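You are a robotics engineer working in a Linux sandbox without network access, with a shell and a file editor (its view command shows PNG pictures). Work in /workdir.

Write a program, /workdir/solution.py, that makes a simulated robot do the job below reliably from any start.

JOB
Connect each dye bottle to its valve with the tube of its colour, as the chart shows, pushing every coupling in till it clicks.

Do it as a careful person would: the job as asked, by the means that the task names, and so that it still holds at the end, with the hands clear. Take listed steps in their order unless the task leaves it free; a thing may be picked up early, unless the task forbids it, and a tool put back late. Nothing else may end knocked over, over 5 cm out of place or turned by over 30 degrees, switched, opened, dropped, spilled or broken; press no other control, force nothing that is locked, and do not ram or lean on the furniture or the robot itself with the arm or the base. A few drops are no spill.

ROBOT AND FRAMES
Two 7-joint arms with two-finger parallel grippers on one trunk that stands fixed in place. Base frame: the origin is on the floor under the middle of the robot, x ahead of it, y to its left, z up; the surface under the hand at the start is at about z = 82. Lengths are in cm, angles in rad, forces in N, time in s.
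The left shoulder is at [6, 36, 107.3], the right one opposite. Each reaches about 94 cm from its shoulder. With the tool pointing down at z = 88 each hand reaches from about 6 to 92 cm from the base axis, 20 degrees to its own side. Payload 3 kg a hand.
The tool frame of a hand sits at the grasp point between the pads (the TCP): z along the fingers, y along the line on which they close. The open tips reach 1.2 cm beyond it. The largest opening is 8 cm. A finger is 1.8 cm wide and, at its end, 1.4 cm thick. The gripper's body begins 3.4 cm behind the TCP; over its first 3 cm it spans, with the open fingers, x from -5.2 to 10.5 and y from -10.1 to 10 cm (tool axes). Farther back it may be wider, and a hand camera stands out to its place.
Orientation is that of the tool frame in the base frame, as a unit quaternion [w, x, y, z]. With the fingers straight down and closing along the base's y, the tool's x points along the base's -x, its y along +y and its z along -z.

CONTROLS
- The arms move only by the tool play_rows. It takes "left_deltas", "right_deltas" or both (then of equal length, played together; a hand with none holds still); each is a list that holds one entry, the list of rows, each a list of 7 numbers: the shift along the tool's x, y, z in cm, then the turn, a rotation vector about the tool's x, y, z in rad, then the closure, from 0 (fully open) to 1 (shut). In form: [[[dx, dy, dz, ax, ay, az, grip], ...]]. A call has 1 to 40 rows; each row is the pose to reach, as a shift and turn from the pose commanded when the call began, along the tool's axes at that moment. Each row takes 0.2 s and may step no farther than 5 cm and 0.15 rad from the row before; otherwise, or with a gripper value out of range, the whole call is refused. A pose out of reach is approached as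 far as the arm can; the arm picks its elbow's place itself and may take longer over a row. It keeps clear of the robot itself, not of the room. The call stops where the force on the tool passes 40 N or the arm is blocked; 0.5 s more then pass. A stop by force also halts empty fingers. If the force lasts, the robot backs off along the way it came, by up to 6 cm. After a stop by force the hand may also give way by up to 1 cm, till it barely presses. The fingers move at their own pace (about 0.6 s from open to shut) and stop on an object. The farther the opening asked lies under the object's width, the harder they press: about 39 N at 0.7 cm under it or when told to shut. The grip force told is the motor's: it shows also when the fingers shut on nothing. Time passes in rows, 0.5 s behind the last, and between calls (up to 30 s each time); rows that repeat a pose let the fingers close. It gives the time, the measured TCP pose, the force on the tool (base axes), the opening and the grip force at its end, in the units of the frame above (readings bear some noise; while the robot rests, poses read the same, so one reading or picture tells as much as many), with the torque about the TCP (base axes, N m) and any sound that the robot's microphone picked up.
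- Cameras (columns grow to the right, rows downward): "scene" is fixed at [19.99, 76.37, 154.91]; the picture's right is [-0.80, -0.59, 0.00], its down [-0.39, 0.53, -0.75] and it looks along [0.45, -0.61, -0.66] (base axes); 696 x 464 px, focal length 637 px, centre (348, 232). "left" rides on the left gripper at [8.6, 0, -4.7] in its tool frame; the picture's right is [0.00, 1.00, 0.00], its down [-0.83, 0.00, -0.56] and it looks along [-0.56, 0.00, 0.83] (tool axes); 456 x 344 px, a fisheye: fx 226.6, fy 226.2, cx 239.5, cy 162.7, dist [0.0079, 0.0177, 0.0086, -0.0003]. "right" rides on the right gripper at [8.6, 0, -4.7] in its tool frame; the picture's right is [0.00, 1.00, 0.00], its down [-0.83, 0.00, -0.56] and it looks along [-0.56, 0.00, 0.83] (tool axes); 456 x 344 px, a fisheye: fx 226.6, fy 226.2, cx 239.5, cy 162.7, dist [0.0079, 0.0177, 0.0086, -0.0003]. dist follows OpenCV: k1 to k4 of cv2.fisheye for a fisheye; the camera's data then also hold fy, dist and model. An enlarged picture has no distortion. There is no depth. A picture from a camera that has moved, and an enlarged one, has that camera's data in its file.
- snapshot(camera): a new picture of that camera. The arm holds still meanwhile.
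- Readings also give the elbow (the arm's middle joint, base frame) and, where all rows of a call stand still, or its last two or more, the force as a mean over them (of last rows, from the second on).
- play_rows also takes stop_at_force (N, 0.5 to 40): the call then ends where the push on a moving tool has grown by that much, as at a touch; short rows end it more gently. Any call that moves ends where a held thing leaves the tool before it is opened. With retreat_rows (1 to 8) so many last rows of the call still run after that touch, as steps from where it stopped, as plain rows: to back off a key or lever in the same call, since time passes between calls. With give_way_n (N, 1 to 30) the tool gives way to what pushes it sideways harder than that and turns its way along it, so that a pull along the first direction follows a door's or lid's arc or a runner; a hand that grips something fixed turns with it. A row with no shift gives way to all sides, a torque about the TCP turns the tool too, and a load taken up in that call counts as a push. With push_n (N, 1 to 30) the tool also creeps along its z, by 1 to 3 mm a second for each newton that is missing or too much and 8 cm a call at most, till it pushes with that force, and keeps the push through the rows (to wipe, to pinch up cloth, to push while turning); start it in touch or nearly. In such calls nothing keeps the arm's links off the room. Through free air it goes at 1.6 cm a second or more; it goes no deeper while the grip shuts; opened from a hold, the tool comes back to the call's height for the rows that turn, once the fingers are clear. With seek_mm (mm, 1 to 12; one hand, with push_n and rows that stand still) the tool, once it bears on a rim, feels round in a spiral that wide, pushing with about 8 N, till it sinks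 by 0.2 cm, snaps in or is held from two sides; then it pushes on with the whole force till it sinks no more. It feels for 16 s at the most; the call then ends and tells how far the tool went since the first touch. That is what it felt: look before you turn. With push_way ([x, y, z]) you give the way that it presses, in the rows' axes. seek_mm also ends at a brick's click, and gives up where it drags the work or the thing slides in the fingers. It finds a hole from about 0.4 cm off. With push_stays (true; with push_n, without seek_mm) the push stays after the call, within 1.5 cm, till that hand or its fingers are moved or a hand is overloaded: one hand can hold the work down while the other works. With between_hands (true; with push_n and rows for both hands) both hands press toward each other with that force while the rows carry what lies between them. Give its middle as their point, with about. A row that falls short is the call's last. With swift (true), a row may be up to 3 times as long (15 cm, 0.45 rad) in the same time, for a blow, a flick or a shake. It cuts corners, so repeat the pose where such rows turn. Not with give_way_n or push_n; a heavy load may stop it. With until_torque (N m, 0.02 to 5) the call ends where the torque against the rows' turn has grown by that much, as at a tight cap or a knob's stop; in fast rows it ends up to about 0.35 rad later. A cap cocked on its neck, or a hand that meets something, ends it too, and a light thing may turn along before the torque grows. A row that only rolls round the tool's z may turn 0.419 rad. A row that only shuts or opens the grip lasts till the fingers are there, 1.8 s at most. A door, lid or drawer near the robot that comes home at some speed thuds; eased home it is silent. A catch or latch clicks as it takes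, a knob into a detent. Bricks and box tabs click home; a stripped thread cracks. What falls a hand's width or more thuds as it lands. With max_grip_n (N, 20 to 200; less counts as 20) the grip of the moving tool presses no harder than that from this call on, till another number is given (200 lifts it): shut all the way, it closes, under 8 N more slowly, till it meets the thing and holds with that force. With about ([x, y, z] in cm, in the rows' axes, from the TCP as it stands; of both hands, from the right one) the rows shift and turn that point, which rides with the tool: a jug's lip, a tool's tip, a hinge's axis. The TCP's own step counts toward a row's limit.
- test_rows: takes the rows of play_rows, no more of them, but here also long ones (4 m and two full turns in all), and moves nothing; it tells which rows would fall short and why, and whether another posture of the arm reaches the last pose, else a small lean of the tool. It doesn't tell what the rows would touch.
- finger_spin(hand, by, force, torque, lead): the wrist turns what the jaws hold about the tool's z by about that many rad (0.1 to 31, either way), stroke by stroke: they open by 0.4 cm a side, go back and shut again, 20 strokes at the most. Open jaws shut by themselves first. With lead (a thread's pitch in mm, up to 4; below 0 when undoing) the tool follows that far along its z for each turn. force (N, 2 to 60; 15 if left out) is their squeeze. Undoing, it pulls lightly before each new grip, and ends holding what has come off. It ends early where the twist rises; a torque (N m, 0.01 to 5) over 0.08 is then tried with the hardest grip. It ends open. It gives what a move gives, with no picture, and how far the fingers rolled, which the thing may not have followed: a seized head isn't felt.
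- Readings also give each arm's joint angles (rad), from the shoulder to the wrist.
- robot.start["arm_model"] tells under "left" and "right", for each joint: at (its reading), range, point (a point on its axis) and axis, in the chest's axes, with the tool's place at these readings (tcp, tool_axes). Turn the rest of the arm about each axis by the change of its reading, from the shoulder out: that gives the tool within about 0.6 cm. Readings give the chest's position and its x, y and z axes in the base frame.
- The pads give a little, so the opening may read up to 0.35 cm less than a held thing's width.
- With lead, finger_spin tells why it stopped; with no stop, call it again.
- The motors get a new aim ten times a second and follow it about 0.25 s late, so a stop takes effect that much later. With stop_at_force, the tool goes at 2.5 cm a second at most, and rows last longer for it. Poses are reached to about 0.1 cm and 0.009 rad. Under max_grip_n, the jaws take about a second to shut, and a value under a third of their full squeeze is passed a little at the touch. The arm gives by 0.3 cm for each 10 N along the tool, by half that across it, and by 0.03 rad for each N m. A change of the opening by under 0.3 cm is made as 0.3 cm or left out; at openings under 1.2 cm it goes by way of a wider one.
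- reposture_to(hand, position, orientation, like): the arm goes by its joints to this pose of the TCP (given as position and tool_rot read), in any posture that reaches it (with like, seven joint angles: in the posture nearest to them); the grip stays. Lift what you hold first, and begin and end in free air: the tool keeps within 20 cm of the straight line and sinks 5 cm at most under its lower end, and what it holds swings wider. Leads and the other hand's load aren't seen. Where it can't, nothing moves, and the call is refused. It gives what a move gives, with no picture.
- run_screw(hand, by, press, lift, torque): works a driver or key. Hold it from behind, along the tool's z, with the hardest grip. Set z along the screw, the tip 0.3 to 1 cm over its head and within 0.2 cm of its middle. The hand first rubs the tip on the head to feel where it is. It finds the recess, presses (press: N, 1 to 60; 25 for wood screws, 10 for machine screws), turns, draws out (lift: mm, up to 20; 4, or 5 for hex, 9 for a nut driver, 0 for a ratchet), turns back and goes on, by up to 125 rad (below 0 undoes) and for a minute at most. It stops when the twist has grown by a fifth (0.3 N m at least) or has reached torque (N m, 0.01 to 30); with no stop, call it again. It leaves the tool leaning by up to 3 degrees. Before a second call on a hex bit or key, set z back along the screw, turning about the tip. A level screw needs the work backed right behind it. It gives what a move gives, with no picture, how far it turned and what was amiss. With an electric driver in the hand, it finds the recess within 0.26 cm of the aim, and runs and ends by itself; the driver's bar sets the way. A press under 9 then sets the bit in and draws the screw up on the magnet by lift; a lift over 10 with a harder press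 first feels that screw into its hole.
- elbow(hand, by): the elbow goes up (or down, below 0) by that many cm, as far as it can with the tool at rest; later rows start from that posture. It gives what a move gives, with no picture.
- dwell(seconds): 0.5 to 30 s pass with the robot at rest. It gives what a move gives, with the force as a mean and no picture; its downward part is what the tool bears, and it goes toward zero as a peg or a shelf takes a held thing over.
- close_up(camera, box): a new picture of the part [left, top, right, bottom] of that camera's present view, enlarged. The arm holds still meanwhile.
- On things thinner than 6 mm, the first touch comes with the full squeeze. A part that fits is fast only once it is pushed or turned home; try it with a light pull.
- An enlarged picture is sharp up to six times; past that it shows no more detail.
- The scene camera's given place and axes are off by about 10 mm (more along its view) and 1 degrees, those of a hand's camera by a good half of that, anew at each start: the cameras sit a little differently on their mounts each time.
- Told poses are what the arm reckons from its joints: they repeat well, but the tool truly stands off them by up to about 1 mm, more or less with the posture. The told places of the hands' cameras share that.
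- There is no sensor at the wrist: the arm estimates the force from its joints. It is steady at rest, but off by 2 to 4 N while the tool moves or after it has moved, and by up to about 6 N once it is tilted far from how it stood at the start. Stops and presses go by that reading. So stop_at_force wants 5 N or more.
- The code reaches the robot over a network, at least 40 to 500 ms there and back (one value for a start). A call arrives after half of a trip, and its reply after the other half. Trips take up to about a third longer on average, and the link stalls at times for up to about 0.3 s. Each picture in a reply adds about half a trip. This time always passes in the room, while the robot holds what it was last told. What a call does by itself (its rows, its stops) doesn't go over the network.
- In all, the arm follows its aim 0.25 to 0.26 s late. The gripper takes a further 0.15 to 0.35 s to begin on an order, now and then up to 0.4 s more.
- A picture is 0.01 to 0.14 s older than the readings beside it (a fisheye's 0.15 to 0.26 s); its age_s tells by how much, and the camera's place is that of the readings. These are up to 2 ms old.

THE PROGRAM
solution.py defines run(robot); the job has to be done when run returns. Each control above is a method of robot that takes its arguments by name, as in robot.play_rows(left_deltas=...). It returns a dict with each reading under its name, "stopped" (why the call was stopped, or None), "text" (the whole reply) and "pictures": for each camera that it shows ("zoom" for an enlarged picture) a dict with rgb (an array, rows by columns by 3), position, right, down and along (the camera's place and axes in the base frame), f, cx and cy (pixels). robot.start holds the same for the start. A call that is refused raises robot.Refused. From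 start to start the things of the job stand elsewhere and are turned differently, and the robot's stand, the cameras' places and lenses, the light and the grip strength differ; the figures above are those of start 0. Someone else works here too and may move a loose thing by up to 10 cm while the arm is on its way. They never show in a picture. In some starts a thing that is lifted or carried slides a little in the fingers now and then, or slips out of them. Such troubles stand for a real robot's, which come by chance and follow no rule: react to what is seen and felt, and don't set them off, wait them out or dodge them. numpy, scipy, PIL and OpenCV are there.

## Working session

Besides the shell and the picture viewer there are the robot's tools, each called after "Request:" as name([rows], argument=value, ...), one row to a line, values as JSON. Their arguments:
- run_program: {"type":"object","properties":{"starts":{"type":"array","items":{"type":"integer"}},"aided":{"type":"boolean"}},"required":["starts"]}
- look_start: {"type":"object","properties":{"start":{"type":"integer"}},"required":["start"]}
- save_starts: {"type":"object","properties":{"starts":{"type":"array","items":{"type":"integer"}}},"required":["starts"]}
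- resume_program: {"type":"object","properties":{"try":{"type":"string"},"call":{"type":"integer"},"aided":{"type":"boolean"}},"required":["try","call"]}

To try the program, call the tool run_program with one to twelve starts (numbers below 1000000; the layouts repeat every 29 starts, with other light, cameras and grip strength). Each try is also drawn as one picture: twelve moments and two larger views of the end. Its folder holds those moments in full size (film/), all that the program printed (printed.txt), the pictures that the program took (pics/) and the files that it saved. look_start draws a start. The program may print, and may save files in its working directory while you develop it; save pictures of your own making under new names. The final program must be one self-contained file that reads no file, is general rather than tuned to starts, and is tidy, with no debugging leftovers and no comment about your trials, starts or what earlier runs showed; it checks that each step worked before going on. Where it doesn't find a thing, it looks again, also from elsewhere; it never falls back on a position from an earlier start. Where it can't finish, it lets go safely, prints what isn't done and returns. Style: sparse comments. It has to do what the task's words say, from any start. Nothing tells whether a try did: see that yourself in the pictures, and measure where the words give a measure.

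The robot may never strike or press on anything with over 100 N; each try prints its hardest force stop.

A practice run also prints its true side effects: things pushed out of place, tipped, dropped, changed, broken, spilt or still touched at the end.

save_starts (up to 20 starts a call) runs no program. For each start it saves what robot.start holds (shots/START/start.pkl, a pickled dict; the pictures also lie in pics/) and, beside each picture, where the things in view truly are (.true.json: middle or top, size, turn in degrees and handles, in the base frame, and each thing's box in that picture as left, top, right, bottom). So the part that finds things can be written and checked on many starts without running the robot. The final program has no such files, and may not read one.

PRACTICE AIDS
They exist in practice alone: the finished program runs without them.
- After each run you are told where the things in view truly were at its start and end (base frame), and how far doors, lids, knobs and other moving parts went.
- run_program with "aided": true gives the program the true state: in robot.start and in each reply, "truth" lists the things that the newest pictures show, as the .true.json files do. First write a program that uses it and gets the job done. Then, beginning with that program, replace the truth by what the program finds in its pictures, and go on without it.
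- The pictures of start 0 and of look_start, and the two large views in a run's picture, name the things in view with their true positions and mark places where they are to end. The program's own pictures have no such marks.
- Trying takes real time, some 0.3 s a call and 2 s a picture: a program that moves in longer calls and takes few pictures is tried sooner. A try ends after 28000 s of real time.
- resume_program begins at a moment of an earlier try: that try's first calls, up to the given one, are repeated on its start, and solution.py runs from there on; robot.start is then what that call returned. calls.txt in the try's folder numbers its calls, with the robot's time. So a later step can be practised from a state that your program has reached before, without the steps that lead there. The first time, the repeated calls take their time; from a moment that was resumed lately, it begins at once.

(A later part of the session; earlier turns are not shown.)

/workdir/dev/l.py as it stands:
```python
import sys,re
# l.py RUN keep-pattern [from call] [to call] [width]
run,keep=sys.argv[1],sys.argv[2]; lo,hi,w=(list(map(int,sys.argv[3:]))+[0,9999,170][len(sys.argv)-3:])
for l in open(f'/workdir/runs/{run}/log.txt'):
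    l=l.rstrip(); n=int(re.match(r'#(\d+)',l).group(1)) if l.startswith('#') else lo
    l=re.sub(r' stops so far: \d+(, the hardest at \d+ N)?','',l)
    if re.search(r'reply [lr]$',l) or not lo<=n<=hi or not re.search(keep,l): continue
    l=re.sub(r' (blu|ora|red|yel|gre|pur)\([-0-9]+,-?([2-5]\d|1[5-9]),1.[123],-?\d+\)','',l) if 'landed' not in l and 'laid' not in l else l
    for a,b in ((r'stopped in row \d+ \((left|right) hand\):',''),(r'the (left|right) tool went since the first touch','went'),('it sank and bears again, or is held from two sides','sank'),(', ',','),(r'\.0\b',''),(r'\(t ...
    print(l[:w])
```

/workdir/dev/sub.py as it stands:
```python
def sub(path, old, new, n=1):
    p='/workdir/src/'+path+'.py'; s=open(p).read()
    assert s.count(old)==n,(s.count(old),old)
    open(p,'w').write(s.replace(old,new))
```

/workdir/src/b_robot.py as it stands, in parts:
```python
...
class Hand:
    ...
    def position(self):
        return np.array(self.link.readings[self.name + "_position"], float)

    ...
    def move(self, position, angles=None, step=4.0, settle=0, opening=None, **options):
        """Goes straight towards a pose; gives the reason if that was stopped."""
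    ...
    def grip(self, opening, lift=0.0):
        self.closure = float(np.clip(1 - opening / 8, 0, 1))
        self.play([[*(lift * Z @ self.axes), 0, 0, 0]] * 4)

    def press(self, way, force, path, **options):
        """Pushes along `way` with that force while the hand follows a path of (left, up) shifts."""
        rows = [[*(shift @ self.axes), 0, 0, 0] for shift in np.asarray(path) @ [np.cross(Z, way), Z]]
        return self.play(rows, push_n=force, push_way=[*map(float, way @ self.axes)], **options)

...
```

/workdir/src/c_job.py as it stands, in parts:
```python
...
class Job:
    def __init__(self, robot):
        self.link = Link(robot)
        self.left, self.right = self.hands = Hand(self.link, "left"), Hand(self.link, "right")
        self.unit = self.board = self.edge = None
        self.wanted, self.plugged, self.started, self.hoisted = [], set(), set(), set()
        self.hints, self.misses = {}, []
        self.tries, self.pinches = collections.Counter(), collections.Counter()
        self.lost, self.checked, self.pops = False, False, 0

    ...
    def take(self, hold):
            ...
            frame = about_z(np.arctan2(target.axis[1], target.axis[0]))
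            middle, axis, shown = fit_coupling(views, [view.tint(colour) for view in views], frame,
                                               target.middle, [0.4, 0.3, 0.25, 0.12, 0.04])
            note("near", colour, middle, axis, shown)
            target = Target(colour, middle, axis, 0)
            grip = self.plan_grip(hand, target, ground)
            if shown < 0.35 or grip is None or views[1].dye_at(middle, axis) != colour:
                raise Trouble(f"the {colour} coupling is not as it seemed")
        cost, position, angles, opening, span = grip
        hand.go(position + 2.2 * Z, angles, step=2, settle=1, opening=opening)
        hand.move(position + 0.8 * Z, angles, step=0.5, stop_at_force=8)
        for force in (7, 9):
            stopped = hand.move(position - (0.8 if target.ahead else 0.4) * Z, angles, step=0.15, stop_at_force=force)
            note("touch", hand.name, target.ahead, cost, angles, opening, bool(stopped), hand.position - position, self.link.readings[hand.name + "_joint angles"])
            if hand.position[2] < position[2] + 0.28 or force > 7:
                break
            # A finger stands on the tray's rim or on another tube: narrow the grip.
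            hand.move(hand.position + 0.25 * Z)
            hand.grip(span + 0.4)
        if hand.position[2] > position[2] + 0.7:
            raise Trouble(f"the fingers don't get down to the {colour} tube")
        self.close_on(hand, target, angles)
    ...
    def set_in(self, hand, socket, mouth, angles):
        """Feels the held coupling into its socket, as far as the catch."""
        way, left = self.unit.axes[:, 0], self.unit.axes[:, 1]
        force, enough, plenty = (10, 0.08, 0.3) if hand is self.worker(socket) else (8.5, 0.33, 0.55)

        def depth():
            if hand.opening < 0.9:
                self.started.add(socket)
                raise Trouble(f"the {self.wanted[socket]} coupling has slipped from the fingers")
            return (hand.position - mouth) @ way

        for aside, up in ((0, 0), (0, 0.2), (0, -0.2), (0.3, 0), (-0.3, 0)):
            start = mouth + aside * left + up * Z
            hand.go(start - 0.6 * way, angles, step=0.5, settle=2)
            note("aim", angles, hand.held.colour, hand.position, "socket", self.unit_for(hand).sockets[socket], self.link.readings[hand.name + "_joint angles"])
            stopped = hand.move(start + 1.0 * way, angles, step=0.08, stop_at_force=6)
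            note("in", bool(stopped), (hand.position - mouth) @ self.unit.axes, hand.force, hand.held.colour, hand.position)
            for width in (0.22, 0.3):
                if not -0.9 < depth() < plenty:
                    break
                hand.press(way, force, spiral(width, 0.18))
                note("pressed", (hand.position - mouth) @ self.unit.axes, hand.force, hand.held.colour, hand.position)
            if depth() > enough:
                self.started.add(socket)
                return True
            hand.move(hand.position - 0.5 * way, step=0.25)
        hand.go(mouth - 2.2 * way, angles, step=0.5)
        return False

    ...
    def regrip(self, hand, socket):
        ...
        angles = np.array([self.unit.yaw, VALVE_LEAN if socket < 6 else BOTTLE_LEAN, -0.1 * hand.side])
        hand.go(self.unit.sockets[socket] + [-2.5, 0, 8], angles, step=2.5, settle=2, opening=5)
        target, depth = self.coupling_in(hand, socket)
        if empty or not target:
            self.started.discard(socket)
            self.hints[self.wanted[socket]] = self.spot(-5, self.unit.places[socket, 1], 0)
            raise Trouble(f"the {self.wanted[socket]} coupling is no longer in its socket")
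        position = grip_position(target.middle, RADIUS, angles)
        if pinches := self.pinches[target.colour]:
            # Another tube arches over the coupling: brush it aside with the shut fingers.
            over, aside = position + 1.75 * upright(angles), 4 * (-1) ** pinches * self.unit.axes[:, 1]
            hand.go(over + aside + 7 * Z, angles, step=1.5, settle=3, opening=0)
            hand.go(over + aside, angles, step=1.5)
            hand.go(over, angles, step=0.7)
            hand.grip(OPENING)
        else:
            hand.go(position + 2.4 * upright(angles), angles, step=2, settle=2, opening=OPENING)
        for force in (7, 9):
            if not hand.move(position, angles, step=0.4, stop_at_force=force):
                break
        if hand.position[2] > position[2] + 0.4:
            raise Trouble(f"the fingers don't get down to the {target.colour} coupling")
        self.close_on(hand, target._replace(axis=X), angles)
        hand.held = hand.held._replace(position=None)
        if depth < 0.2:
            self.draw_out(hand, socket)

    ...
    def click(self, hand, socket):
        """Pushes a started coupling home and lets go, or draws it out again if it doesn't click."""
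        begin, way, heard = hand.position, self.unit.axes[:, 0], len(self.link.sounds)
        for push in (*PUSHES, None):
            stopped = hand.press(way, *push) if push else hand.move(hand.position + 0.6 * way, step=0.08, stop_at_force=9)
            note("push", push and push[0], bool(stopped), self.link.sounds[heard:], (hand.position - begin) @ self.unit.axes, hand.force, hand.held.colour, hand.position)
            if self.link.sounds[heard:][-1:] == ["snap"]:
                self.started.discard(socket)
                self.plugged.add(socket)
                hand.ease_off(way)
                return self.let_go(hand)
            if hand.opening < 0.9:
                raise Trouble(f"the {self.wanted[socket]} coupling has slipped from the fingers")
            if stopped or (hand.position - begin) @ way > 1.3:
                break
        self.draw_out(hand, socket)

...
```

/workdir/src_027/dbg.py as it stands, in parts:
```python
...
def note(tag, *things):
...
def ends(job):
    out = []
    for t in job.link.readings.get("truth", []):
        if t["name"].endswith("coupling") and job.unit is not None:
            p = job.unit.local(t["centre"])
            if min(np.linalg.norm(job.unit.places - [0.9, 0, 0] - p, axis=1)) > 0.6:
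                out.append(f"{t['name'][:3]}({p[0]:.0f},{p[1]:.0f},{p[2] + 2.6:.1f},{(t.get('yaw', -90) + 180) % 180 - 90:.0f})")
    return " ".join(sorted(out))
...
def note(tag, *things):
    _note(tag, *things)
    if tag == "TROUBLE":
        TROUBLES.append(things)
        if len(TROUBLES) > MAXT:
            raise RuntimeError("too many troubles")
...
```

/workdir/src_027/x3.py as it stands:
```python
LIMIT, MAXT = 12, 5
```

```bash
cd /workdir; python dev/l.py 029_start75 . 0 130 170 | grep -v posture | head -50; python dev/l.py 027_start69 . 118 130 200;  grep -h "passed its limit" runs/02[67]*/log.txt | wc -l
```

```text
#2 p1 t545 track [.35,-.12,0] 1.31 [3,4,5,8,10,11] 8 5 False
#4 p2 t547 inside 2 red [57.53,3.99,84.76] [1,.03,.05] 1 [.64,.02,.06] TRUE ([57.9,3.9,84.5],1,-2)
#7 p2 t553 TROUBLE the fingers don't get down to the red coupling red(-13,-13,.6,-62) red(-2,2,2.3,1) [[.143,.454,.379,2.173,-.63,.335,1.075],[-.169,-.606,-.145,2.599,-.0
#14 p3 t571 track [-.03,.01,0] 1.35 [3,4,5,8,10,11] 8 5 False
#16 p4 t573 inside 2 red [57.39,3.99,84.76] [1,.03,.03] 1 [.53,.01,.06] TRUE ([57.8,3.9,84.5],1,-3)
#19 p4 t578 width 1.23
#20 p5 t578 crossed 0
#26 p5 t593 hold [-.03,-.02,.13] [.4,0,28] [2.157,-1.351,-1.897,2.143,-1.819,.363,-.463]
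#27 p5 t595 push 21 False [] [.12,-.03,-.09] [-20.1,3.8,4.1] red [57.04,3.98,85.53] TRUE ([57.8,3.9,84.4],1,-6)
#28 p5 t598 push 23 False [] [.16,-.04,-.08] [-24.1,4.1,2.9] red [57.08,3.97,85.54] TRUE ([57.8,3.9,84.4],1,-6)
#29 p5 t601 push 23 False [] [.19,-.03,-.12] [-21.1,3.9,4.6] red [57.11,3.98,85.5] TRUE ([57.8,3.9,84.4],1,-6)
#30 p5 t602 push None True [] [.33,-.02,-.09] [3.4,-1.1,.6] red [57.25,4,85.53] TRUE ([57.9,3.9,84.4],1,-6)
#39 p6 t622 track [.09,.02,0] .94 [2,4,5,6,11] 8 3 False
#41 p7 t624 gauge red [52.8,1.92,92.62] [.99,.02,-.16] .89 [.25,.07,-1.04] [1,.01,.09] 1.25 TRUE ([53.2,1.8,92.4],1,9)
#41 p7 t624 lean .16 .16
#50 p7 t643 hold [-.04,-.07,.12] [3.8,-1.7,26.5] [2.117,-1.47,-1.848,2.155,-1.869,.459,-.496]
#51 p7 t645 aim [.01,.16,-.1] red [56.26,4.07,85.88] socket [59.56,4.05,84.7] [.094,.456,.443,2.168,-.461,.407,.904] TRUE ([56.8,3.9,84.6],0,0)
#52 p7 t649 in True [.14,.03,0] [-2.7,.5,-.6] red [56.95,4.09,85.85] TRUE ([57.5,4,84.6],0,0)
#53 p7 t653 pressed [.61,.03,0] [-9.3,.6,1.3] red [57.42,4.1,85.85] TRUE ([58,4,84.6],0,1)
#54 p7 t655 reply l heard: snap
#54 p7 t655 push 21 False ['snap'] [.52,-.01,.03] [-12.7,.2,-.9] red [57.94,4.1,85.88] TRUE ([58.5,4,84.6],0,1)
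#64 p8 t676 PLUGGED 2 red(-13,-13,.6,-62)
#66 p8 t680 survey left [-3.02,42.02,17.5]
#68 p9 t684 survey left [-8.99,5.95,17.35]
#69 p10 t684 seen red [46.52,-11.2,83.09] [.45,-.89,-.02] [-13.29,-12.93,-1.61] 0 False [0,.09] TRUE ([46.6,-11.7,82.7],-62,0)
#69 p10 t684 ADVANCE red 6 left 0 0 TRUE ([58.5,4,84.6],0,1) ([46.6,-11.7,82.7],-62,0)
#72 p11 t689 near red [46.45,-11.2,83.06] [.47,-.88,-.01] .92 TRUE ([46.6,-11.7,82.7],-62,0)
#75 p11 t694 touch left 0 0 [-1.09,.37,0] 2.92 False [.03,-.02,-.3] [.346,.569,.428,2.161,-.66,.14,.225]
#76 p11 t696 width 1.3
#77 p12 t696 crossed 0
#81 p13 t705 track [.01,-.03,0] .86 [3,4,5,6,8,10,11] 7 6 False
#83 p14 t707 gauge red [52.99,10.28,92.96] [.93,.01,-.36] .86 [.57,.06,-.54] [1,-.01,.01] 1.3 TRUE ([53.4,10.2,92.6],-1,21)
#83 p14 t707 lean .37 .37
#89 p14 t724 hold [0,-.05,.12] [2.4,-1.7,27.4] [2.346,-1.457,-1.778,2.072,-2.026,.707,-.215]
#90 p14 t726 aim [.02,.37,-.1] red [63.98,12.41,91.55] socket [67.75,12.54,90.9] [.075,.356,.281,2.173,-.504,.281,.831] TRUE ([65.1,12.4,90.8],2,0)
#91 p14 t728 in True [-.01,-.02,.02] [-3,-.7,-.2] red [64.58,12.48,91.56] TRUE ([65.7,12.4,90.8],1,0)
#92 p14 t733 pressed [.49,-.01,.01] [-10.1,1.2,3.2] red [65.08,12.49,91.55] TRUE ([66.2,12.4,90.8],2,0)
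#93 p14 t735 push 21 False [] [.17,.01,0] [-19.4,1.4,.6] red [65.25,12.5,91.55] TRUE ([66.3,12.4,90.8],1,1)
#94 p14 t737 reply l heard: snap the force on the tool passed its limit at 40 N 
#94 p14 t737 push 23 True ['snap'] [.81,-.01,.04] [-.6,-1.1,-.3] red [65.89,12.49,91.59] TRUE ([67,12.4,90.8],1,1)
#104 p15 t756 PLUGGED 6
#110 p17 t766 inside 0 yellow [58.38,12.63,84.58] [1,.01,.01] .82 [1.54,.22,.08] TRUE ([58.7,12.5,84.6],180,0)
#111 p18 t766 inside 1 green [58.37,8.43,84.56] [1,.01,-.01] .9 [1.46,.22,.06] TRUE ([58.7,8.3,84.6],0,0)
#112 p19 t766 inside 2 red [58.37,4.25,84.58] [1,-.01,-.01] .95 [1.4,.24,.08] TRUE ([58.7,4.1,84.6],0,0)
#113 p20 t766 inside 6 red [66.65,12.59,90.76] [1,-.01,.09] .98 [1.5,.07,.05] TRUE ([67,12.4,90.8],1,1)
#114 p21 t766 inside 7 yellow [66.45,8.42,90.74] [1,.01,.03] 1 [1.24,.1,.04] TRUE ([66.9,8.3,90.8],180,-1)
#117 p23 t770 inside 9 green [66.66,.05,90.72] [1,-.02,.09] .98 [1.33,.12,.02] TRUE ([67,-.1,90.8],0,-1)
#117 p23 t770 depths {0: 1.54,1: 1.46,2: 1.4,6: 1.5,7: 1.24,9: 1.33} unseen set()
#119 p30 t210 survey left [-9.02,-4.3,17.5]
#120 p31 t210 seen yellow [37.29,-12.82,83.19] [.59,-.81,-.03] [-11.78,-4.88,-1.56] 0 False [0,.09] TRUE ([37.5,-13.1,82.7],125,0)
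#120 p31 t210 ADVANCE yellow 7 left 0 0 TRUE ([37.5,-13.1,82.7],125,0) ([48.2,2.5,84.6],180,0)
#123 p32 t216 near yellow [37.22,-12.62,83.08] [.58,-.81,-.02] .94 TRUE ([37.5,-13.1,82.7],125,0)
#126 p32 t222 reply l the force on the tool passed its limit at 40 N 
#126 p32 t222 touch left 0 0 [-.95,.36,0] 2.92 True [.04,0,-.38] [.82,.433,.087,2.321,-.627,.033,.565]
#127 p32 t224 width 1.32
27
```

```bash
cd /workdir && cat > /tmp/e3.py <<'EOF'
exec(open('/workdir/dev/sub.py').read())
sub('c_job','''        if hand.position[2] > position[2] + 0.4:
            raise''','''        if hand.position[2] > position[2] + 0.4:
            self.pinches[target.colour] += 1
            raise''')
p='/workdir/src/c_job.py'; s=open(p).read()
s=s.replace('self.pinches','self.crossings').replace('if pinches := ','if crossings := ').replace('(-1) ** pinches','(-1) ** crossings')
open(p,'w').write(s)
sub('c_job','''            stopped = hand.move(position - (0.8 if target.ahead else 0.4) * Z, angles, step=0.15, stop_at_force=force)
            note("touch", hand.name, target.ahead, cost, angles, opening, bool(stopped), hand.position''','''            hand.move(position - (0.8 if target.ahead else 0.4) * Z, angles, step=0.15, stop_at_force=force)
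            note("touch", hand.name, target.ahead, grip.cost, angles, opening, hand.position''')
sub('c_job','        cost, position, angles, opening, span = grip\n','        _, position, angles, opening, span = grip\n')
sub('c_job','''            stopped = hand.move(start + 1.0 * way, angles, step=0.08, stop_at_force=6)
            note("in", bool(stopped), ''','''            hand.move(start + 1.0 * way, angles, step=0.08, stop_at_force=6)
            note("in", ''')
sub('c_job','''            stopped = hand.press(way, *push) if push else hand.move(hand.position + 0.6 * way, step=0.08, stop_at_force=9)
''','''            if push:
                stopped = hand.press(way, *push)
            else:
                stopped = hand.move(hand.position + 0.6 * way, step=0.08, stop_at_force=9)
''')
EOF
python /tmp/e3.py
cat > final.sh <<'EOF'
#!/bin/sh
cd /workdir; cat src/a_vision.py src/b_robot.py src/c_job.py | grep -v '^ *note(' > ${1:-solution.py}
python -m py_compile ${1:-solution.py}; rm -rf __pycache__; python -m pyflakes ${1:-solution.py} 2>/dev/null
grep -n "note(\|ends(self\|LIMIT\|open(" ${1:-solution.py}; awk 'length > 120 {print FILENAME": "FNR" is long"}' ${1:-solution.py}; wc -l ${1:-solution.py}; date
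EOF
chmod +x final.sh; ./final.sh /tmp/final.py; echo 'LIMIT, MAXT = 12, 12' > src/x3.py; ./mk.sh src/x3.py
```

```text
1410 /tmp/final.py
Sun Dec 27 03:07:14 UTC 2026
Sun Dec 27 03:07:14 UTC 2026
```

Request:
run_program(starts=[100,101,102,103,104,105,106,107,108,109,110,111], aided=true)

```text
start 100: the program ran to its end; ended at 1395 s after 696 calls; force stops 2, the hardest at 40 N; side effects: none; picture: runs/030_start100/film.png
truly, at the start (base frame, cm): red tube middle [45.7, -21.1, 82.8]; red coupling middle [56.1, -18.8, 83.2], turned -89.0 degrees; red coupling middle [56.2, -22.8, 83.2], turned -89.0 degrees; yellow tube middle [41.9, 31.0, 82.8]; yellow coupling middle [52.5, 32.6, 83.2], turned -93.0 degrees; yellow coupling middle [52.3, 28.6, 83.2], turned -93.0 degrees; blue tube middle [42.7, 47.0, 82.8]; blue coupling middle [53.3, 48.5, 83.2], turned -93.0 degrees; blue coupling middle [53.1, 44.5, 83.2], turned -93.0 degrees; green tube middle [45.8, -29.0, 82.8]; green coupling middle [56.3, -26.8, 83.2], turned -89.0 degrees; green coupling middle [56.3, -30.8, 83.2], turned -89.0 degrees; orange tube middle [42.3, 39.0, 82.8]; orange coupling middle [52.9, 40.5, 83.2], turned -93.0 degrees; orange coupling middle [52.7, 36.6, 83.2], turned -93.0 degrees; purple tube middle [45.5, -13.1, 82.8]
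truly, at the end (base frame, cm): red tube middle [44.6, 16.4, 87.2]; red coupling middle [48.2, 9.0, 84.6], turned -90.0 degrees; red coupling middle [56.5, 17.5, 90.8], turned -90.0 degrees; yellow tube middle [44.3, 12.2, 85.0]; yellow coupling middle [48.2, 17.4, 84.6], turned -90.0 degrees; yellow coupling middle [56.5, 13.3, 90.8], turned -90.0 degrees; blue tube middle [44.7, 8.3, 87.1]; blue coupling middle [48.3, 0.6, 84.6], turned -90.0 degrees; blue coupling middle [56.5, 9.1, 90.8], turned -89.0 degrees; green tube middle [44.6, 6.7, 84.6]; green coupling middle [48.2, 13.2, 84.6], turned -90.0 degrees; green coupling middle [56.6, 4.9, 90.8], turned -90.0 degrees; orange tube middle [44.2, -4.3, 89.3]; orange coupling middle [48.3, -3.6, 84.6], turned -90.0 degrees; orange coupling middle [56.6, 0.7, 90.8], turned -90.0 degrees; purple tube middle [45.9, -1.1, 85.8]
Trying again: the fingers don't get down to the purple tube
Trying again: the purple tube is not in the fingers as it should be
time 1394.6 troubles 2 12 snaps 0 pops

start 101: the program ran to its end; ended at 1265 s after 699 calls; force stops 0; side effects: none; picture: runs/030_start101/film.png
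truly, at the start (base frame, cm): red tube middle [54.4, -43.4, 82.8]; red coupling middle [65.0, -42.2, 83.2], turned -95.0 degrees; red coupling middle [64.7, -46.2, 83.2], turned -95.0 degrees; yellow tube middle [46.9, 7.4, 82.8]; yellow coupling middle [57.4, 9.3, 83.2], turned -91.0 degrees; yellow coupling middle [57.3, 5.3, 83.2], turned -91.0 degrees; blue tube middle [47.2, 23.5, 82.8]; blue coupling middle [57.7, 25.3, 83.2], turned -91.0 degrees; blue coupling middle [57.6, 21.3, 83.2], turned -91.0 degrees; green tube middle [53.8, -51.4, 82.8]; green coupling middle [64.4, -50.2, 83.2], turned -95.0 degrees; green coupling middle [64.1, -54.2, 83.2], turned -95.0 degrees; orange tube middle [47.1, 15.4, 82.8]; orange coupling middle [57.6, 17.3, 83.2], turned -91.0 degrees; orange coupling middle [57.5, 13.3, 83.2], turned -91.0 degrees; purple tube middle [55.1, -35.5, 82.8]
truly, at the end (base frame, cm): red tube middle [49.7, -3.6, 87.2]; red coupling middle [53.3, -11.0, 84.6], turned -90.0 degrees; red coupling middle [61.5, -2.6, 90.8], turned -90.0 degrees; yellow tube middle [51.3, -7.3, 85.9]; yellow coupling middle [53.2, -2.6, 84.6], turned -90.0 degrees; yellow coupling middle [61.5, -6.8, 90.8], turned -90.0 degrees; blue tube middle [49.6, -11.8, 87.2]; blue coupling middle [53.3, -19.4, 84.6], turned -90.0 degrees; blue coupling middle [61.6, -11.0, 90.8], turned -90.0 degrees; green tube middle [49.9, -13.5, 84.6]; green coupling middle [53.2, -6.8, 84.6], turned -90.0 degrees; green coupling middle [61.6, -15.2, 90.8], turned -90.0 degrees; orange tube middle [40.0, -26.0, 82.8]; orange coupling middle [53.3, -23.6, 84.6], turned -89.0 degrees; orange coupling middle [42.1, -38.5, 82.7], turned -147.0 degrees; purple tube middle [52.0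, -22.5, 84.9]
Trying again: the fingers don't get down to the orange tube
Trying again: the right hand can't reach [ 41.5 -37.4  94. ]
Trying again: the right hand can't reach [ 41.5 -37.4  94. ]
Trying again: the right hand can't reach [ 41.5 -37.4  94. ]
Trying again: the right hand can't reach [ 41.5 -37.4  94. ]
Trying again: the right hand can't reach [ 41.5 -37.4  94. ]
Trying again: the right hand can't reach [ 41.5 -37.4  94. ]
Trying again: the right hand can't reach [ 41.5 -37.4  94. ]
Trying again: the right hand can't reach [ 41.5 -37.4  94. ]
Trying again: the right hand can't reach [ 41.5 -37.4  94. ]
Trying again: the right hand can't reach [ 41.5 -37.4  94. ]
Trying again: the right hand can't reach [ 41.5 -37.4  94. ]
Trying again: the right hand can't reach [ 41.5 -37.4  94. ]
ABORT too many troubles
time 1264.4 troubles 13 11 snaps 0 pops

start 102: the program ran to its end; ended at 1887 s after 1005 calls; force stops 1, the hardest at 40 N; side effects: none; picture: runs/030_start102/film.png
truly, at the start (base frame, cm): red tube middle [60.6, -33.3, 82.8]; red coupling middle [71.2, -32.6, 83.2], turned -98.0 degrees; red coupling middle [70.7, -36.6, 83.2], turned -97.0 degrees; yellow tube middle [53.1, 16.4, 82.8]; yellow coupling middle [63.6, 18.5, 83.2], turned -90.0 degrees; yellow coupling middle [63.6, 14.5, 83.2], turned -90.0 degrees; blue tube middle [53.0, 32.5, 82.8]; blue coupling middle [63.6, 34.5, 83.2], turned -90.0 degrees; blue coupling middle [63.6, 30.5, 83.2], turned -90.0 degrees; green tube middle [59.5, -41.2, 82.8]; green coupling middle [70.2, -40.6, 83.2], turned -98.0 degrees; green coupling middle [69.6, -44.5, 83.2], turned -97.0 degrees; orange tube middle [53.1, 24.4, 82.8]; orange coupling middle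 [63.6, 26.5, 83.2], turned -90.0 degrees; orange coupling middle [63.6, 22.5, 83.2], turned -90.0 degrees; purple tube middle [61.6, -25.4, 82.8]
truly, at the end (base frame, cm): red tube middle [54.5, 1.5, 87.2]; red coupling middle [59.5, -5.1, 84.6], turned -79.0 degrees; red coupling middle [65.9, 4.8, 90.8], turned -78.0 degrees; yellow tube middle [55.2, -2.9, 85.0]; yellow coupling middle [57.8, 3.1, 84.6], turned -78.0 degrees; yellow coupling middle [66.8, 0.7, 90.8], turned -78.0 degrees; blue tube middle [56.5, -6.3, 86.5]; blue coupling middle [61.2, -13.3, 84.6], turned -79.0 degrees; blue coupling middle [67.6, -3.4, 90.8], turned -78.0 degrees; green tube middle [55.7, -7.8, 84.9]; green coupling middle [58.6, -1.0, 84.6], turned -78.0 degrees; green coupling middle [68.5, -7.5, 90.8], turned -78.0 degrees; orange tube middle [62.0, -22.8, 85.5]; orange coupling middle [57.1, -12.7, 83.0], turned -146.0 degrees; orange coupling middle [61.9, -17.5, 84.6], turned -77.0 degrees; purple tube middle [59.6, -17.4, 85.4]
Trying again: the blue coupling doesn't find its socket
Trying again: the orange tube is not in the fingers as it should be
Trying again: the orange coupling is no longer in its socket
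Trying again: the orange tube is not in the fingers as it should be
Trying again: the right hand can't be lifted: stopped in row 4 (right hand): the force on the tool changed by as much as was asked; the commanded pose now lies on the row's line, as far along as the tool got
Trying again: the fingers don't get down to the orange tube
Trying again: the orange coupling is not as it seemed
Trying again: the orange coupling is not as it seemed
Trying again: the orange coupling is not as it seemed
Trying again: the orange coupling is not as it seemed
Trying again: the orange tube is not in the fingers as it should be
Trying again: the orange tube is not in the fingers as it should be
Trying again: the orange coupling is not as it seemed
ABORT too many troubles
time 1886.2 troubles 13 11 snaps 0 pops

start 103: the program ran to its end; ended at 1061 s after 577 calls; force stops 0; side effects: none; picture: runs/030_start103/film.png
truly, at the start (base frame, cm): red tube middle [61.1, -25.9, 82.8]; red coupling middle [71.6, -23.9, 83.2], turned -90.0 degrees; red coupling middle [71.6, -27.9, 83.2], turned -90.0 degrees; yellow tube middle [58.0, 21.7, 82.8]; yellow coupling middle [68.4, 23.7, 83.2], turned -90.0 degrees; yellow coupling middle [68.4, 19.7, 83.2], turned -90.0 degrees; blue tube middle [58.0, 37.7, 82.8]; blue coupling middle [68.5, 39.7, 83.2], turned -90.0 degrees; blue coupling middle [68.5, 35.7, 83.2], turned -90.0 degrees; green tube middle [61.0, -33.9, 82.8]; green coupling middle [71.6, -31.9, 83.2], turned -90.0 degrees; green coupling middle [71.5, -35.9, 83.2], turned -90.0 degrees; orange tube middle [58.0, 29.7, 82.8]; orange coupling middle [68.5, 31.7, 83.2], turned -90.0 degrees; orange coupling middle [68.5, 27.7, 83.2], turned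 -90.0 degrees; purple tube middle [61.2, -17.9, 82.8]
truly, at the end (base frame, cm): red tube middle [46.5, -14.6, 77.2]; red coupling middle [58.3, -11.5, 84.5], turned -52.0 degrees; red coupling middle [45.4, -16.4, 60.7], turned 165.0 degrees; yellow tube middle [57.5, -12.0, 87.6]; yellow coupling middle [53.3, -4.9, 84.6], turned -47.0 degrees; yellow coupling middle [62.3, -2.6, 90.8], turned -48.0 degrees; blue tube middle [58.0, 37.7, 82.8]; blue coupling middle [68.5, 39.7, 83.2], turned -90.0 degrees; blue coupling middle [68.5, 35.7, 83.2], turned -90.0 degrees; green tube middle [57.5, -16.6, 86.3]; green coupling middle [56.1, -8.0, 84.6], turned -49.0 degrees; green coupling middle [67.9, -8.8, 90.8], turned -49.0 degrees; orange tube middle [58.0, 29.7, 82.8]; orange coupling middle [68.5, 31.7, 83.2], turned -90.0 degrees; orange coupling middle [68.5, 27.7, 83.2], turned -90.0 degrees; purple tube middle [63.2, -24.3, 82.8]
Trying again: the yellow coupling sits badly in the fingers
Trying again: the unit is not where it was
Trying again: the unit is not where it was
Trying again: the unit is not where it was
Trying again: the unit is not where it was
Trying again: the unit is not where it was
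Trying again: the unit is not where it was
Trying again: the unit is not where it was
Trying again: the unit is not where it was
Trying again: the unit is not where it was
Trying again: the unit is not where it was
Trying again: the unit is not where it was
Trying again: the unit is not where it was
ABORT too many troubles
time 1060.4 troubles 13 4 snaps 0 pops

start 104: the program ran to its end; ended at 1685 s after 885 calls; force stops 4, the hardest at 40 N; side effects: none; picture: runs/030_start104/film.png
truly, at the start (base frame, cm): red tube middle [62.4, -32.0, 82.8]; red coupling middle [73.0, -31.9, 83.2], turned -100.0 degrees; red coupling middle [72.3, -35.8, 83.2], turned -100.0 degrees; yellow tube middle [53.1, 21.4, 82.8]; yellow coupling middle [63.6, 23.5, 83.2], turned -90.0 degrees; yellow coupling middle [63.6, 19.5, 83.2], turned -90.0 degrees; blue tube middle [53.1, 37.5, 82.8]; blue coupling middle [63.6, 39.5, 83.2], turned -90.0 degrees; blue coupling middle [63.6, 35.5, 83.2], turned -90.0 degrees; green tube middle [60.9, -39.9, 82.8]; green coupling middle [71.6, -39.8, 83.2], turned -100.0 degrees; green coupling middle [70.9, -43.7, 83.2], turned -100.0 degrees; orange tube middle [53.1, 29.4, 82.8]; orange coupling middle [63.6, 31.5, 83.2], turned -90.0 degrees; orange coupling middle [63.6, 27.5, 83.2], turned -90.0 degrees; purple tube middle [63.7, -24.2, 82.8]
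truly, at the end (base frame, cm): red tube middle [57.3, 12.4, 87.1]; red coupling middle [60.1, 4.6, 84.6], turned -95.0 degrees; red coupling middle [69.1, 12.2, 90.8], turned -95.0 degrees; yellow tube middle [57.1, 7.7, 84.8]; yellow coupling middle [60.9, 13.0, 84.6], turned -95.0 degrees; yellow coupling middle [68.8, 8.1, 90.8], turned -95.0 degrees; blue tube middle [56.7, 4.2, 86.5]; blue coupling middle [59.4, -3.8, 84.6], turned -95.0 degrees; blue coupling middle [68.4, 3.9, 90.8], turned -95.0 degrees; green tube middle [56.3, 2.6, 84.6]; green coupling middle [60.5, 8.8, 84.6], turned -95.0 degrees; green coupling middle [68.0, -0.3, 90.8], turned -95.0 degrees; orange tube middle [54.5, -7.2, 89.8]; orange coupling middle [59.0, -7.9, 84.6], turned -96.0 degrees; orange coupling middle [67.6, -4.5, 90.8], turned -95.0 degrees; purple tube middle [54.8, -6.5, 85.3]
Trying again: the blue coupling doesn't click home
Trying again: the blue coupling doesn't click home
Trying again: the blue coupling sits badly in the fingers
time 1684.9 troubles 3 12 snaps 0 pops

start 105: the program ran to its end; ended at 1742 s after 765 calls; force stops 3, the hardest at 40 N; side effects: none; picture: runs/030_start105/film.png
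truly, at the start (base frame, cm): red tube middle [75.6, -48.6, 82.8]; red coupling middle [85.3, -44.2, 83.2], turned -77.0 degrees; red coupling middle [86.2, -48.1, 83.2], turned -77.0 degrees; yellow tube middle [62.5, 6.6, 82.8]; yellow coupling middle [73.0, 8.5, 83.2], turned -91.0 degrees; yellow coupling middle [72.9, 4.5, 83.2], turned -91.0 degrees; blue tube middle [62.7, 22.6, 82.8]; blue coupling middle [73.2, 24.5, 83.2], turned -91.0 degrees; blue coupling middle [73.1, 20.5, 83.2], turned -91.0 degrees; green tube middle [77.4, -56.4, 82.8]; green coupling middle [87.2, -52.0, 83.2], turned -77.0 degrees; green coupling middle [88.1, -55.9, 83.2], turned -77.0 degrees; orange tube middle [62.6, 14.6, 82.8]; orange coupling middle [73.1, 16.5, 83.2], turned -91.0 degrees; orange coupling middle [73.0, 12.5, 83.2], turned -91.0 degrees; purple tube middle [73.8, -40.9, 82.8]
truly, at the end (base frame, cm): red tube middle [65.7, 0.0, 87.2]; red coupling middle [67.7, -8.0, 84.6], turned -102.0 degrees; red coupling middle [77.4, -1.4, 90.8], turned -101.0 degrees; yellow tube middle [64.6, -4.4, 84.9]; yellow coupling middle [69.3, 0.2, 84.6], turned -101.0 degrees; yellow coupling middle [76.6, -5.5, 90.8], turned -101.0 degrees; blue tube middle [63.7, -7.4, 87.1]; blue coupling middle [75.7, -9.6, 90.8], turned -102.0 degrees; blue coupling middle [65.8, -16.2, 84.6], turned -101.0 degrees; green tube middle [67.8, -12.5, 88.1]; green coupling middle [68.5, -4.0, 84.6], turned -99.0 degrees; green coupling middle [75.0, -13.8, 90.8], turned -102.0 degrees; orange tube middle [60.9, -19.7, 89.6]; orange coupling middle [65.2, -20.4, 84.6], turned -101.0 degrees; orange coupling middle [74.2, -17.9, 90.8], turned -101.0 degrees; purple tube middle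 [62.0, -17.6, 84.7]
Trying again: the blue coupling has slipped from the fingers
Trying again: the blue coupling is no longer in its socket
Trying again: the blue coupling is not as it seemed
Trying again: the blue coupling is not as it seemed
Trying again: the right hand can't be lifted: stopped in row 2 (right hand): the force on the tool changed by as much as was asked; the commanded pose now lies on the row's line, as far along as the tool got
time 1741.2 troubles 5 12 snaps 0 pops

start 106: the program ran to its end; ended at 1362 s after 669 calls; force stops 1, the hardest at 40 N; side effects: none; picture: runs/030_start106/film.png
truly, at the start (base frame, cm): red tube middle [53.4, -33.3, 82.8]; red coupling middle [63.9, -34.8, 83.2], turned -109.0 degrees; red coupling middle [62.6, -38.6, 83.2], turned -109.0 degrees; yellow tube middle [48.1, 16.4, 82.8]; yellow coupling middle [58.6, 18.5, 83.2], turned -90.0 degrees; yellow coupling middle [58.6, 14.5, 83.2], turned -90.0 degrees; blue tube middle [48.0, 32.5, 82.8]; blue coupling middle [58.6, 34.5, 83.2], turned -90.0 degrees; blue coupling middle [58.6, 30.5, 83.2], turned -90.0 degrees; green tube middle [50.7, -40.8, 82.8]; green coupling middle [61.3, -42.4, 83.2], turned -109.0 degrees; green coupling middle [60.0, -46.2, 83.2], turned -109.0 degrees; orange tube middle [48.1, 24.4, 82.8]; orange coupling middle [58.6, 26.5, 83.2], turned -90.0 degrees; orange coupling middle [58.6, 22.5, 83.2], turned -90.0 degrees; purple tube middle [56.0, -25.8, 82.8]
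truly, at the end (base frame, cm): red tube middle [49.6, 6.4, 87.3]; red coupling middle [53.3, -0.9, 84.6], turned -90.0 degrees; red coupling middle [61.6, 7.5, 90.8], turned -90.0 degrees; yellow tube middle [50.4, 1.6, 84.7]; yellow coupling middle [53.3, 7.5, 84.6], turned -90.0 degrees; yellow coupling middle [61.6, 3.3, 90.8], turned -90.0 degrees; blue tube middle [49.4, -1.9, 87.5]; blue coupling middle [53.4, -9.3, 84.6], turned -90.0 degrees; blue coupling middle [61.6, -0.9, 90.8], turned -90.0 degrees; green tube middle [49.8, -3.3, 84.6]; green coupling middle [53.3, 3.3, 84.6], turned -90.0 degrees; green coupling middle [61.6, -5.1, 90.8], turned -90.0 degrees; orange tube middle [48.9, -13.3, 89.7]; orange coupling middle [53.4, -13.5, 84.6], turned -91.0 degrees; orange coupling middle [61.7, -9.3, 90.8], turned -90.0 degrees; purple tube middle [49.1, -12.6, 85.3]
Trying again: the left hand can't be lifted: stopped in row 2 (left hand): the held thing left the tool; the commanded pose is now the measured one
time 1361.3 troubles 1 12 snaps 0 pops

start 107: the program ran to its end; ended at 1711 s after 914 calls; force stops 1, the hardest at 40 N; side effects: none; picture: runs/030_start107/film.png
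truly, at the start (base frame, cm): red tube middle [69.2, -37.8, 82.8]; red coupling middle [79.1, -34.0, 83.2], turned -80.0 degrees; red coupling middle [79.8, -37.9, 83.2], turned -80.0 degrees; yellow tube middle [61.4, 18.8, 82.8]; yellow coupling middle [71.9, 20.6, 83.2], turned -91.0 degrees; yellow coupling middle [71.8, 16.6, 83.2], turned -91.0 degrees; blue tube middle [61.7, 34.9, 82.8]; blue coupling middle [72.3, 36.6, 83.2], turned -91.0 degrees; blue coupling middle [72.2, 32.6, 83.2], turned -91.0 degrees; green tube middle [70.5, -45.7, 82.8]; green coupling middle [80.5, -41.9, 83.2], turned -80.0 degrees; green coupling middle [81.2, -45.8, 83.2], turned -80.0 degrees; orange tube middle [61.6, 26.8, 82.8]; orange coupling middle [72.1, 28.6, 83.2], turned -91.0 degrees; orange coupling middle [72.0, 24.6, 83.2], turned -91.0 degrees; purple tube middle [67.8, -30.0, 82.8]
truly, at the end (base frame, cm): red tube middle [65.1, 7.3, 87.2]; red coupling middle [68.0, -0.5, 84.6], turned -95.0 degrees; red coupling middle [76.9, 7.3, 90.8], turned -94.0 degrees; yellow tube middle [65.2, 2.3, 84.7]; yellow coupling middle [68.7, 7.9, 84.6], turned -94.0 degrees; yellow coupling middle [76.6, 3.1, 90.8], turned -94.0 degrees; blue tube middle [64.6, -1.0, 87.2]; blue coupling middle [67.3, -8.9, 84.6], turned -94.0 degrees; blue coupling middle [76.3, -1.1, 90.8], turned -94.0 degrees; green tube middle [63.8, -3.6, 85.0]; green coupling middle [68.4, 3.7, 84.6], turned -94.0 degrees; green coupling middle [76.0, -5.3, 90.8], turned -94.0 degrees; orange tube middle [54.6, -16.4, 83.0]; orange coupling middle [67.0, -13.0, 84.6], turned -95.0 degrees; orange coupling middle [57.0, -30.2, 82.7], turned -161.0 degrees; purple tube middle [66.2, -15.9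, 83.4]
Trying again: another tube is pinched with the purple coupling
Trying again: the orange coupling is no longer in its socket
Trying again: the fingers don't get down to the orange tube
Trying again: the orange coupling is no longer in its socket
Trying again: the fingers don't get down to the orange tube
Trying again: the fingers don't get down to the orange tube
Trying again: the purple tube is not in the fingers as it should be
Trying again: the purple tube is not in the fingers as it should be
Trying again: the purple tube is not in the fingers as it should be
Trying again: the purple tube is not in the fingers as it should be
Trying again: the fingers don't get down to the purple tube
Trying again: the fingers don't get down to the purple tube
Trying again: the orange coupling is not as it seemed
ABORT too many troubles
time 1709.9 troubles 13 11 snaps 1 pops

start 108: the program ran to its end; ended at 1303 s after 662 calls; force stops 1, the hardest at 40 N; side effects: none; picture: runs/030_start108/film.png
truly, at the start (base frame, cm): red tube middle [56.3, -33.9, 82.8]; red coupling middle [66.4, -37.4, 83.2], turned -120.0 degrees; red coupling middle [64.4, -40.9, 83.2], turned -120.0 degrees; yellow tube middle [47.2, 16.2, 82.8]; yellow coupling middle [57.7, 18.1, 83.2], turned -91.0 degrees; yellow coupling middle [57.6, 14.1, 83.2], turned -91.0 degrees; blue tube middle [47.4, 32.3, 82.8]; blue coupling middle [58.0, 34.1, 83.2], turned -91.0 degrees; blue coupling middle [57.9, 30.1, 83.2], turned -91.0 degrees; green tube middle [52.3, -40.8, 82.8]; green coupling middle [62.4, -44.4, 83.2], turned -120.0 degrees; green coupling middle [60.4, -47.8, 83.2], turned -120.0 degrees; orange tube middle [47.3, 24.2, 82.8]; orange coupling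 middle [57.8, 26.1, 83.2], turned -91.0 degrees; orange coupling middle [57.8, 22.1, 83.2], turned -91.0 degrees; purple tube middle [60.3, -27.0, 82.8]
truly, at the end (base frame, cm): red tube middle [49.7, 6.5, 87.3]; red coupling middle [53.4, -1.0, 84.6], turned -90.0 degrees; red coupling middle [61.6, 7.5, 90.8], turned -90.0 degrees; yellow tube middle [50.5, 1.5, 84.7]; yellow coupling middle [53.3, 7.4, 84.6], turned -89.0 degrees; yellow coupling middle [61.6, 3.3, 90.8], turned -90.0 degrees; blue tube middle [49.4, -2.0, 87.4]; blue coupling middle [53.4, -9.4, 84.6], turned -90.0 degrees; blue coupling middle [61.6, -1.0, 90.8], turned -89.0 degrees; green tube middle [50.0, -3.6, 84.6]; green coupling middle [53.3, 3.2, 84.6], turned -90.0 degrees; green coupling middle [61.7, -5.1, 90.8], turned -90.0 degrees; orange tube middle [48.9, -13.4, 89.8]; orange coupling middle [53.4, -13.6, 84.6], turned -90.0 degrees; orange coupling middle [61.7, -9.3, 90.8], turned -90.0 degrees; purple tube middle [49.3, -12.8, 85.3]
Trying again: the blue coupling sits badly in the fingers
time 1302.8 troubles 1 12 snaps 0 pops

start 109: the program ran to its end; ended at 1202 s after 657 calls; force stops 1, the hardest at 40 N; side effects: none; picture: runs/030_start109/film.png
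truly, at the start (base frame, cm): red tube middle [57.2, -37.9, 82.8]; red coupling middle [67.8, -36.9, 83.2], turned -95.0 degrees; red coupling middle [67.5, -40.9, 83.2], turned -95.0 degrees; yellow tube middle [48.1, 11.4, 82.8]; yellow coupling middle [58.6, 13.5, 83.2], turned -90.0 degrees; yellow coupling middle [58.6, 9.5, 83.2], turned -90.0 degrees; blue tube middle [48.0, 27.5, 82.8]; blue coupling middle [58.6, 29.5, 83.2], turned -90.0 degrees; blue coupling middle [58.6, 25.5, 83.2], turned -90.0 degrees; green tube middle [56.4, -45.9, 82.8]; green coupling middle [67.1, -44.9, 83.2], turned -95.0 degrees; green coupling middle [66.7, -48.9, 83.2], turned -95.0 degrees; orange tube middle [48.1, 19.4, 82.8]; orange coupling middle [58.6, 21.5, 83.2], turned -90.0 degrees; orange coupling middle [58.6, 17.5, 83.2], turned -90.0 degrees; purple tube middle [58.0, -30.0, 82.8]
truly, at the end (base frame, cm): red tube middle [50.6, 1.9, 87.2]; red coupling middle [53.8, -5.7, 84.6], turned -93.0 degrees; red coupling middle [62.5, 2.3, 90.8], turned -93.0 degrees; yellow tube middle [50.1, -2.4, 85.3]; yellow coupling middle [62.3, -1.9, 90.8], turned 88.0 degrees; yellow coupling middle [54.2, 2.7, 84.6], turned 87.0 degrees; blue tube middle [50.4, -6.2, 87.0]; blue coupling middle [53.4, -14.1, 84.6], turned -93.0 degrees; blue coupling middle [62.1, -6.1, 90.8], turned -93.0 degrees; green tube middle [50.3, -7.9, 84.6]; green coupling middle [54.0, -1.5, 84.6], turned -93.0 degrees; green coupling middle [61.9, -10.3, 90.8], turned -93.0 degrees; orange tube middle [48.7, -17.6, 89.9]; orange coupling middle [53.2, -18.3, 84.6], turned -93.0 degrees; orange coupling middle [61.7, -14.5, 90.8], turned -93.0 degrees; purple tube middle [51.9, -17.1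, 85.0]
time 1201.6 troubles 0 12 snaps 0 pops

start 110: the program ran to its end; ended at 1253 s after 684 calls; force stops 1, the hardest at 40 N; side effects: none; picture: runs/030_start110/film.png
truly, at the start (base frame, cm): red tube middle [49.7, -38.8, 82.8]; red coupling middle [59.8, -35.5, 83.2], turned -83.0 degrees; red coupling middle [60.3, -39.5, 83.2], turned -83.0 degrees; yellow tube middle [48.1, 11.4, 82.8]; yellow coupling middle [58.6, 13.5, 83.2], turned -90.0 degrees; yellow coupling middle [58.6, 9.5, 83.2], turned -90.0 degrees; blue tube middle [48.0, 27.5, 82.8]; blue coupling middle [58.6, 29.5, 83.2], turned -90.0 degrees; blue coupling middle [58.6, 25.5, 83.2], turned -90.0 degrees; green tube middle [50.5, -46.7, 82.8]; green coupling middle [60.7, -43.5, 83.2], turned -83.0 degrees; green coupling middle [61.2, -47.4, 83.2], turned -83.0 degrees; orange tube middle [48.1, 19.4, 82.8]; orange coupling middle [58.6, 21.5, 83.2], turned -90.0 degrees; orange coupling middle [58.6, 17.5, 83.2], turned -90.0 degrees; purple tube middle [48.7, -30.8, 82.8]
truly, at the end (base frame, cm): red tube middle [49.6, 1.4, 87.2]; red coupling middle [53.3, -6.0, 84.6], turned -89.0 degrees; red coupling middle [61.5, 2.5, 90.8], turned -89.0 degrees; yellow tube middle [50.9, -3.1, 85.2]; yellow coupling middle [53.2, 2.4, 84.6], turned -89.0 degrees; yellow coupling middle [61.5, -1.7, 90.8], turned -90.0 degrees; blue tube middle [49.7, -6.8, 87.1]; blue coupling middle [53.4, -14.4, 84.6], turned -90.0 degrees; blue coupling middle [61.6, -5.9, 90.8], turned -89.0 degrees; green tube middle [49.7, -8.4, 84.6]; green coupling middle [53.3, -1.8, 84.6], turned -89.0 degrees; green coupling middle [61.7, -10.1, 90.8], turned -89.0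 degrees; orange tube middle [49.1, -18.8, 89.5]; orange coupling middle [53.5, -18.6, 84.6], turned -90.0 degrees; orange coupling middle [61.7, -14.3, 90.8], turned -89.0 degrees; purple tube middle [50.5, -18.1, 85.8]
Trying again: the right hand can't be lifted: stopped in row 4 (right hand): the held thing left the tool; the commanded pose is now the measured one
Trying again: the left hand was stopped: stopped in row 4 (left hand): the held thing left the tool; the commanded pose is now the measured one
time 1252.6 troubles 2 12 snaps 0 pops

start 111: the program ran to its end; ended at 1371 s after 656 calls; force stops 0; side effects: none; picture: runs/030_start111/film.png
truly, at the start (base frame, cm): red tube middle [55.7, -35.4, 82.8]; red coupling middle [66.2, -33.6, 83.2], turned -91.0 degrees; red coupling middle [66.1, -37.6, 83.2], turned -91.0 degrees; yellow tube middle [47.0, 12.7, 82.8]; yellow coupling middle [57.5, 14.6, 83.2], turned -91.0 degrees; yellow coupling middle [57.4, 10.6, 83.2], turned -91.0 degrees; blue tube middle [47.1, 28.7, 82.8]; blue coupling middle [57.7, 30.6, 83.2], turned -91.0 degrees; blue coupling middle [57.6, 26.6, 83.2], turned -91.0 degrees; green tube middle [55.5, -43.4, 82.8]; green coupling middle [66.1, -41.6, 83.2], turned -91.0 degrees; green coupling middle [66.0, -45.6, 83.2], turned -91.0 degrees; orange tube middle [47.1, 20.7, 82.8]; orange coupling middle [57.6, 22.6, 83.2], turned -91.0 degrees; orange coupling middle [57.5, 18.6, 83.2], turned -91.0 degrees; purple tube middle [55.9, -27.5, 82.8]
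truly, at the end (base frame, cm): red tube middle [50.4, 1.6, 87.3]; red coupling middle [53.9, -5.9, 84.6], turned -91.0 degrees; red coupling middle [62.2, 2.4, 90.8], turned -91.0 degrees; yellow tube middle [50.0, -2.7, 85.0]; yellow coupling middle [54.0, 2.5, 84.6], turned -91.0 degrees; yellow coupling middle [62.2, -1.8, 90.8], turned -91.0 degrees; blue tube middle [50.1, -6.7, 87.4]; blue coupling middle [53.8, -14.3, 84.6], turned -91.0 degrees; blue coupling middle [62.2, -6.0, 90.8], turned -90.0 degrees; green tube middle [50.2, -8.1, 84.6]; green coupling middle [53.9, -1.7, 84.6], turned -91.0 degrees; green coupling middle [62.1, -10.1, 90.8], turned -91.0 degrees; orange tube middle [49.7, -19.4, 89.1]; orange coupling middle [53.8, -18.5, 84.6], turned -91.0 degrees; orange coupling middle [62.1, -14.4, 90.8], turned -90.0 degrees; purple tube middle [52.4, -17.3, 85.0]
Trying again: the right hand can't reach [ 44.5 -19.8  85.8]
Trying again: the purple coupling is not as it seemed
time 1370.7 troubles 2 12 snaps 0 pops
```

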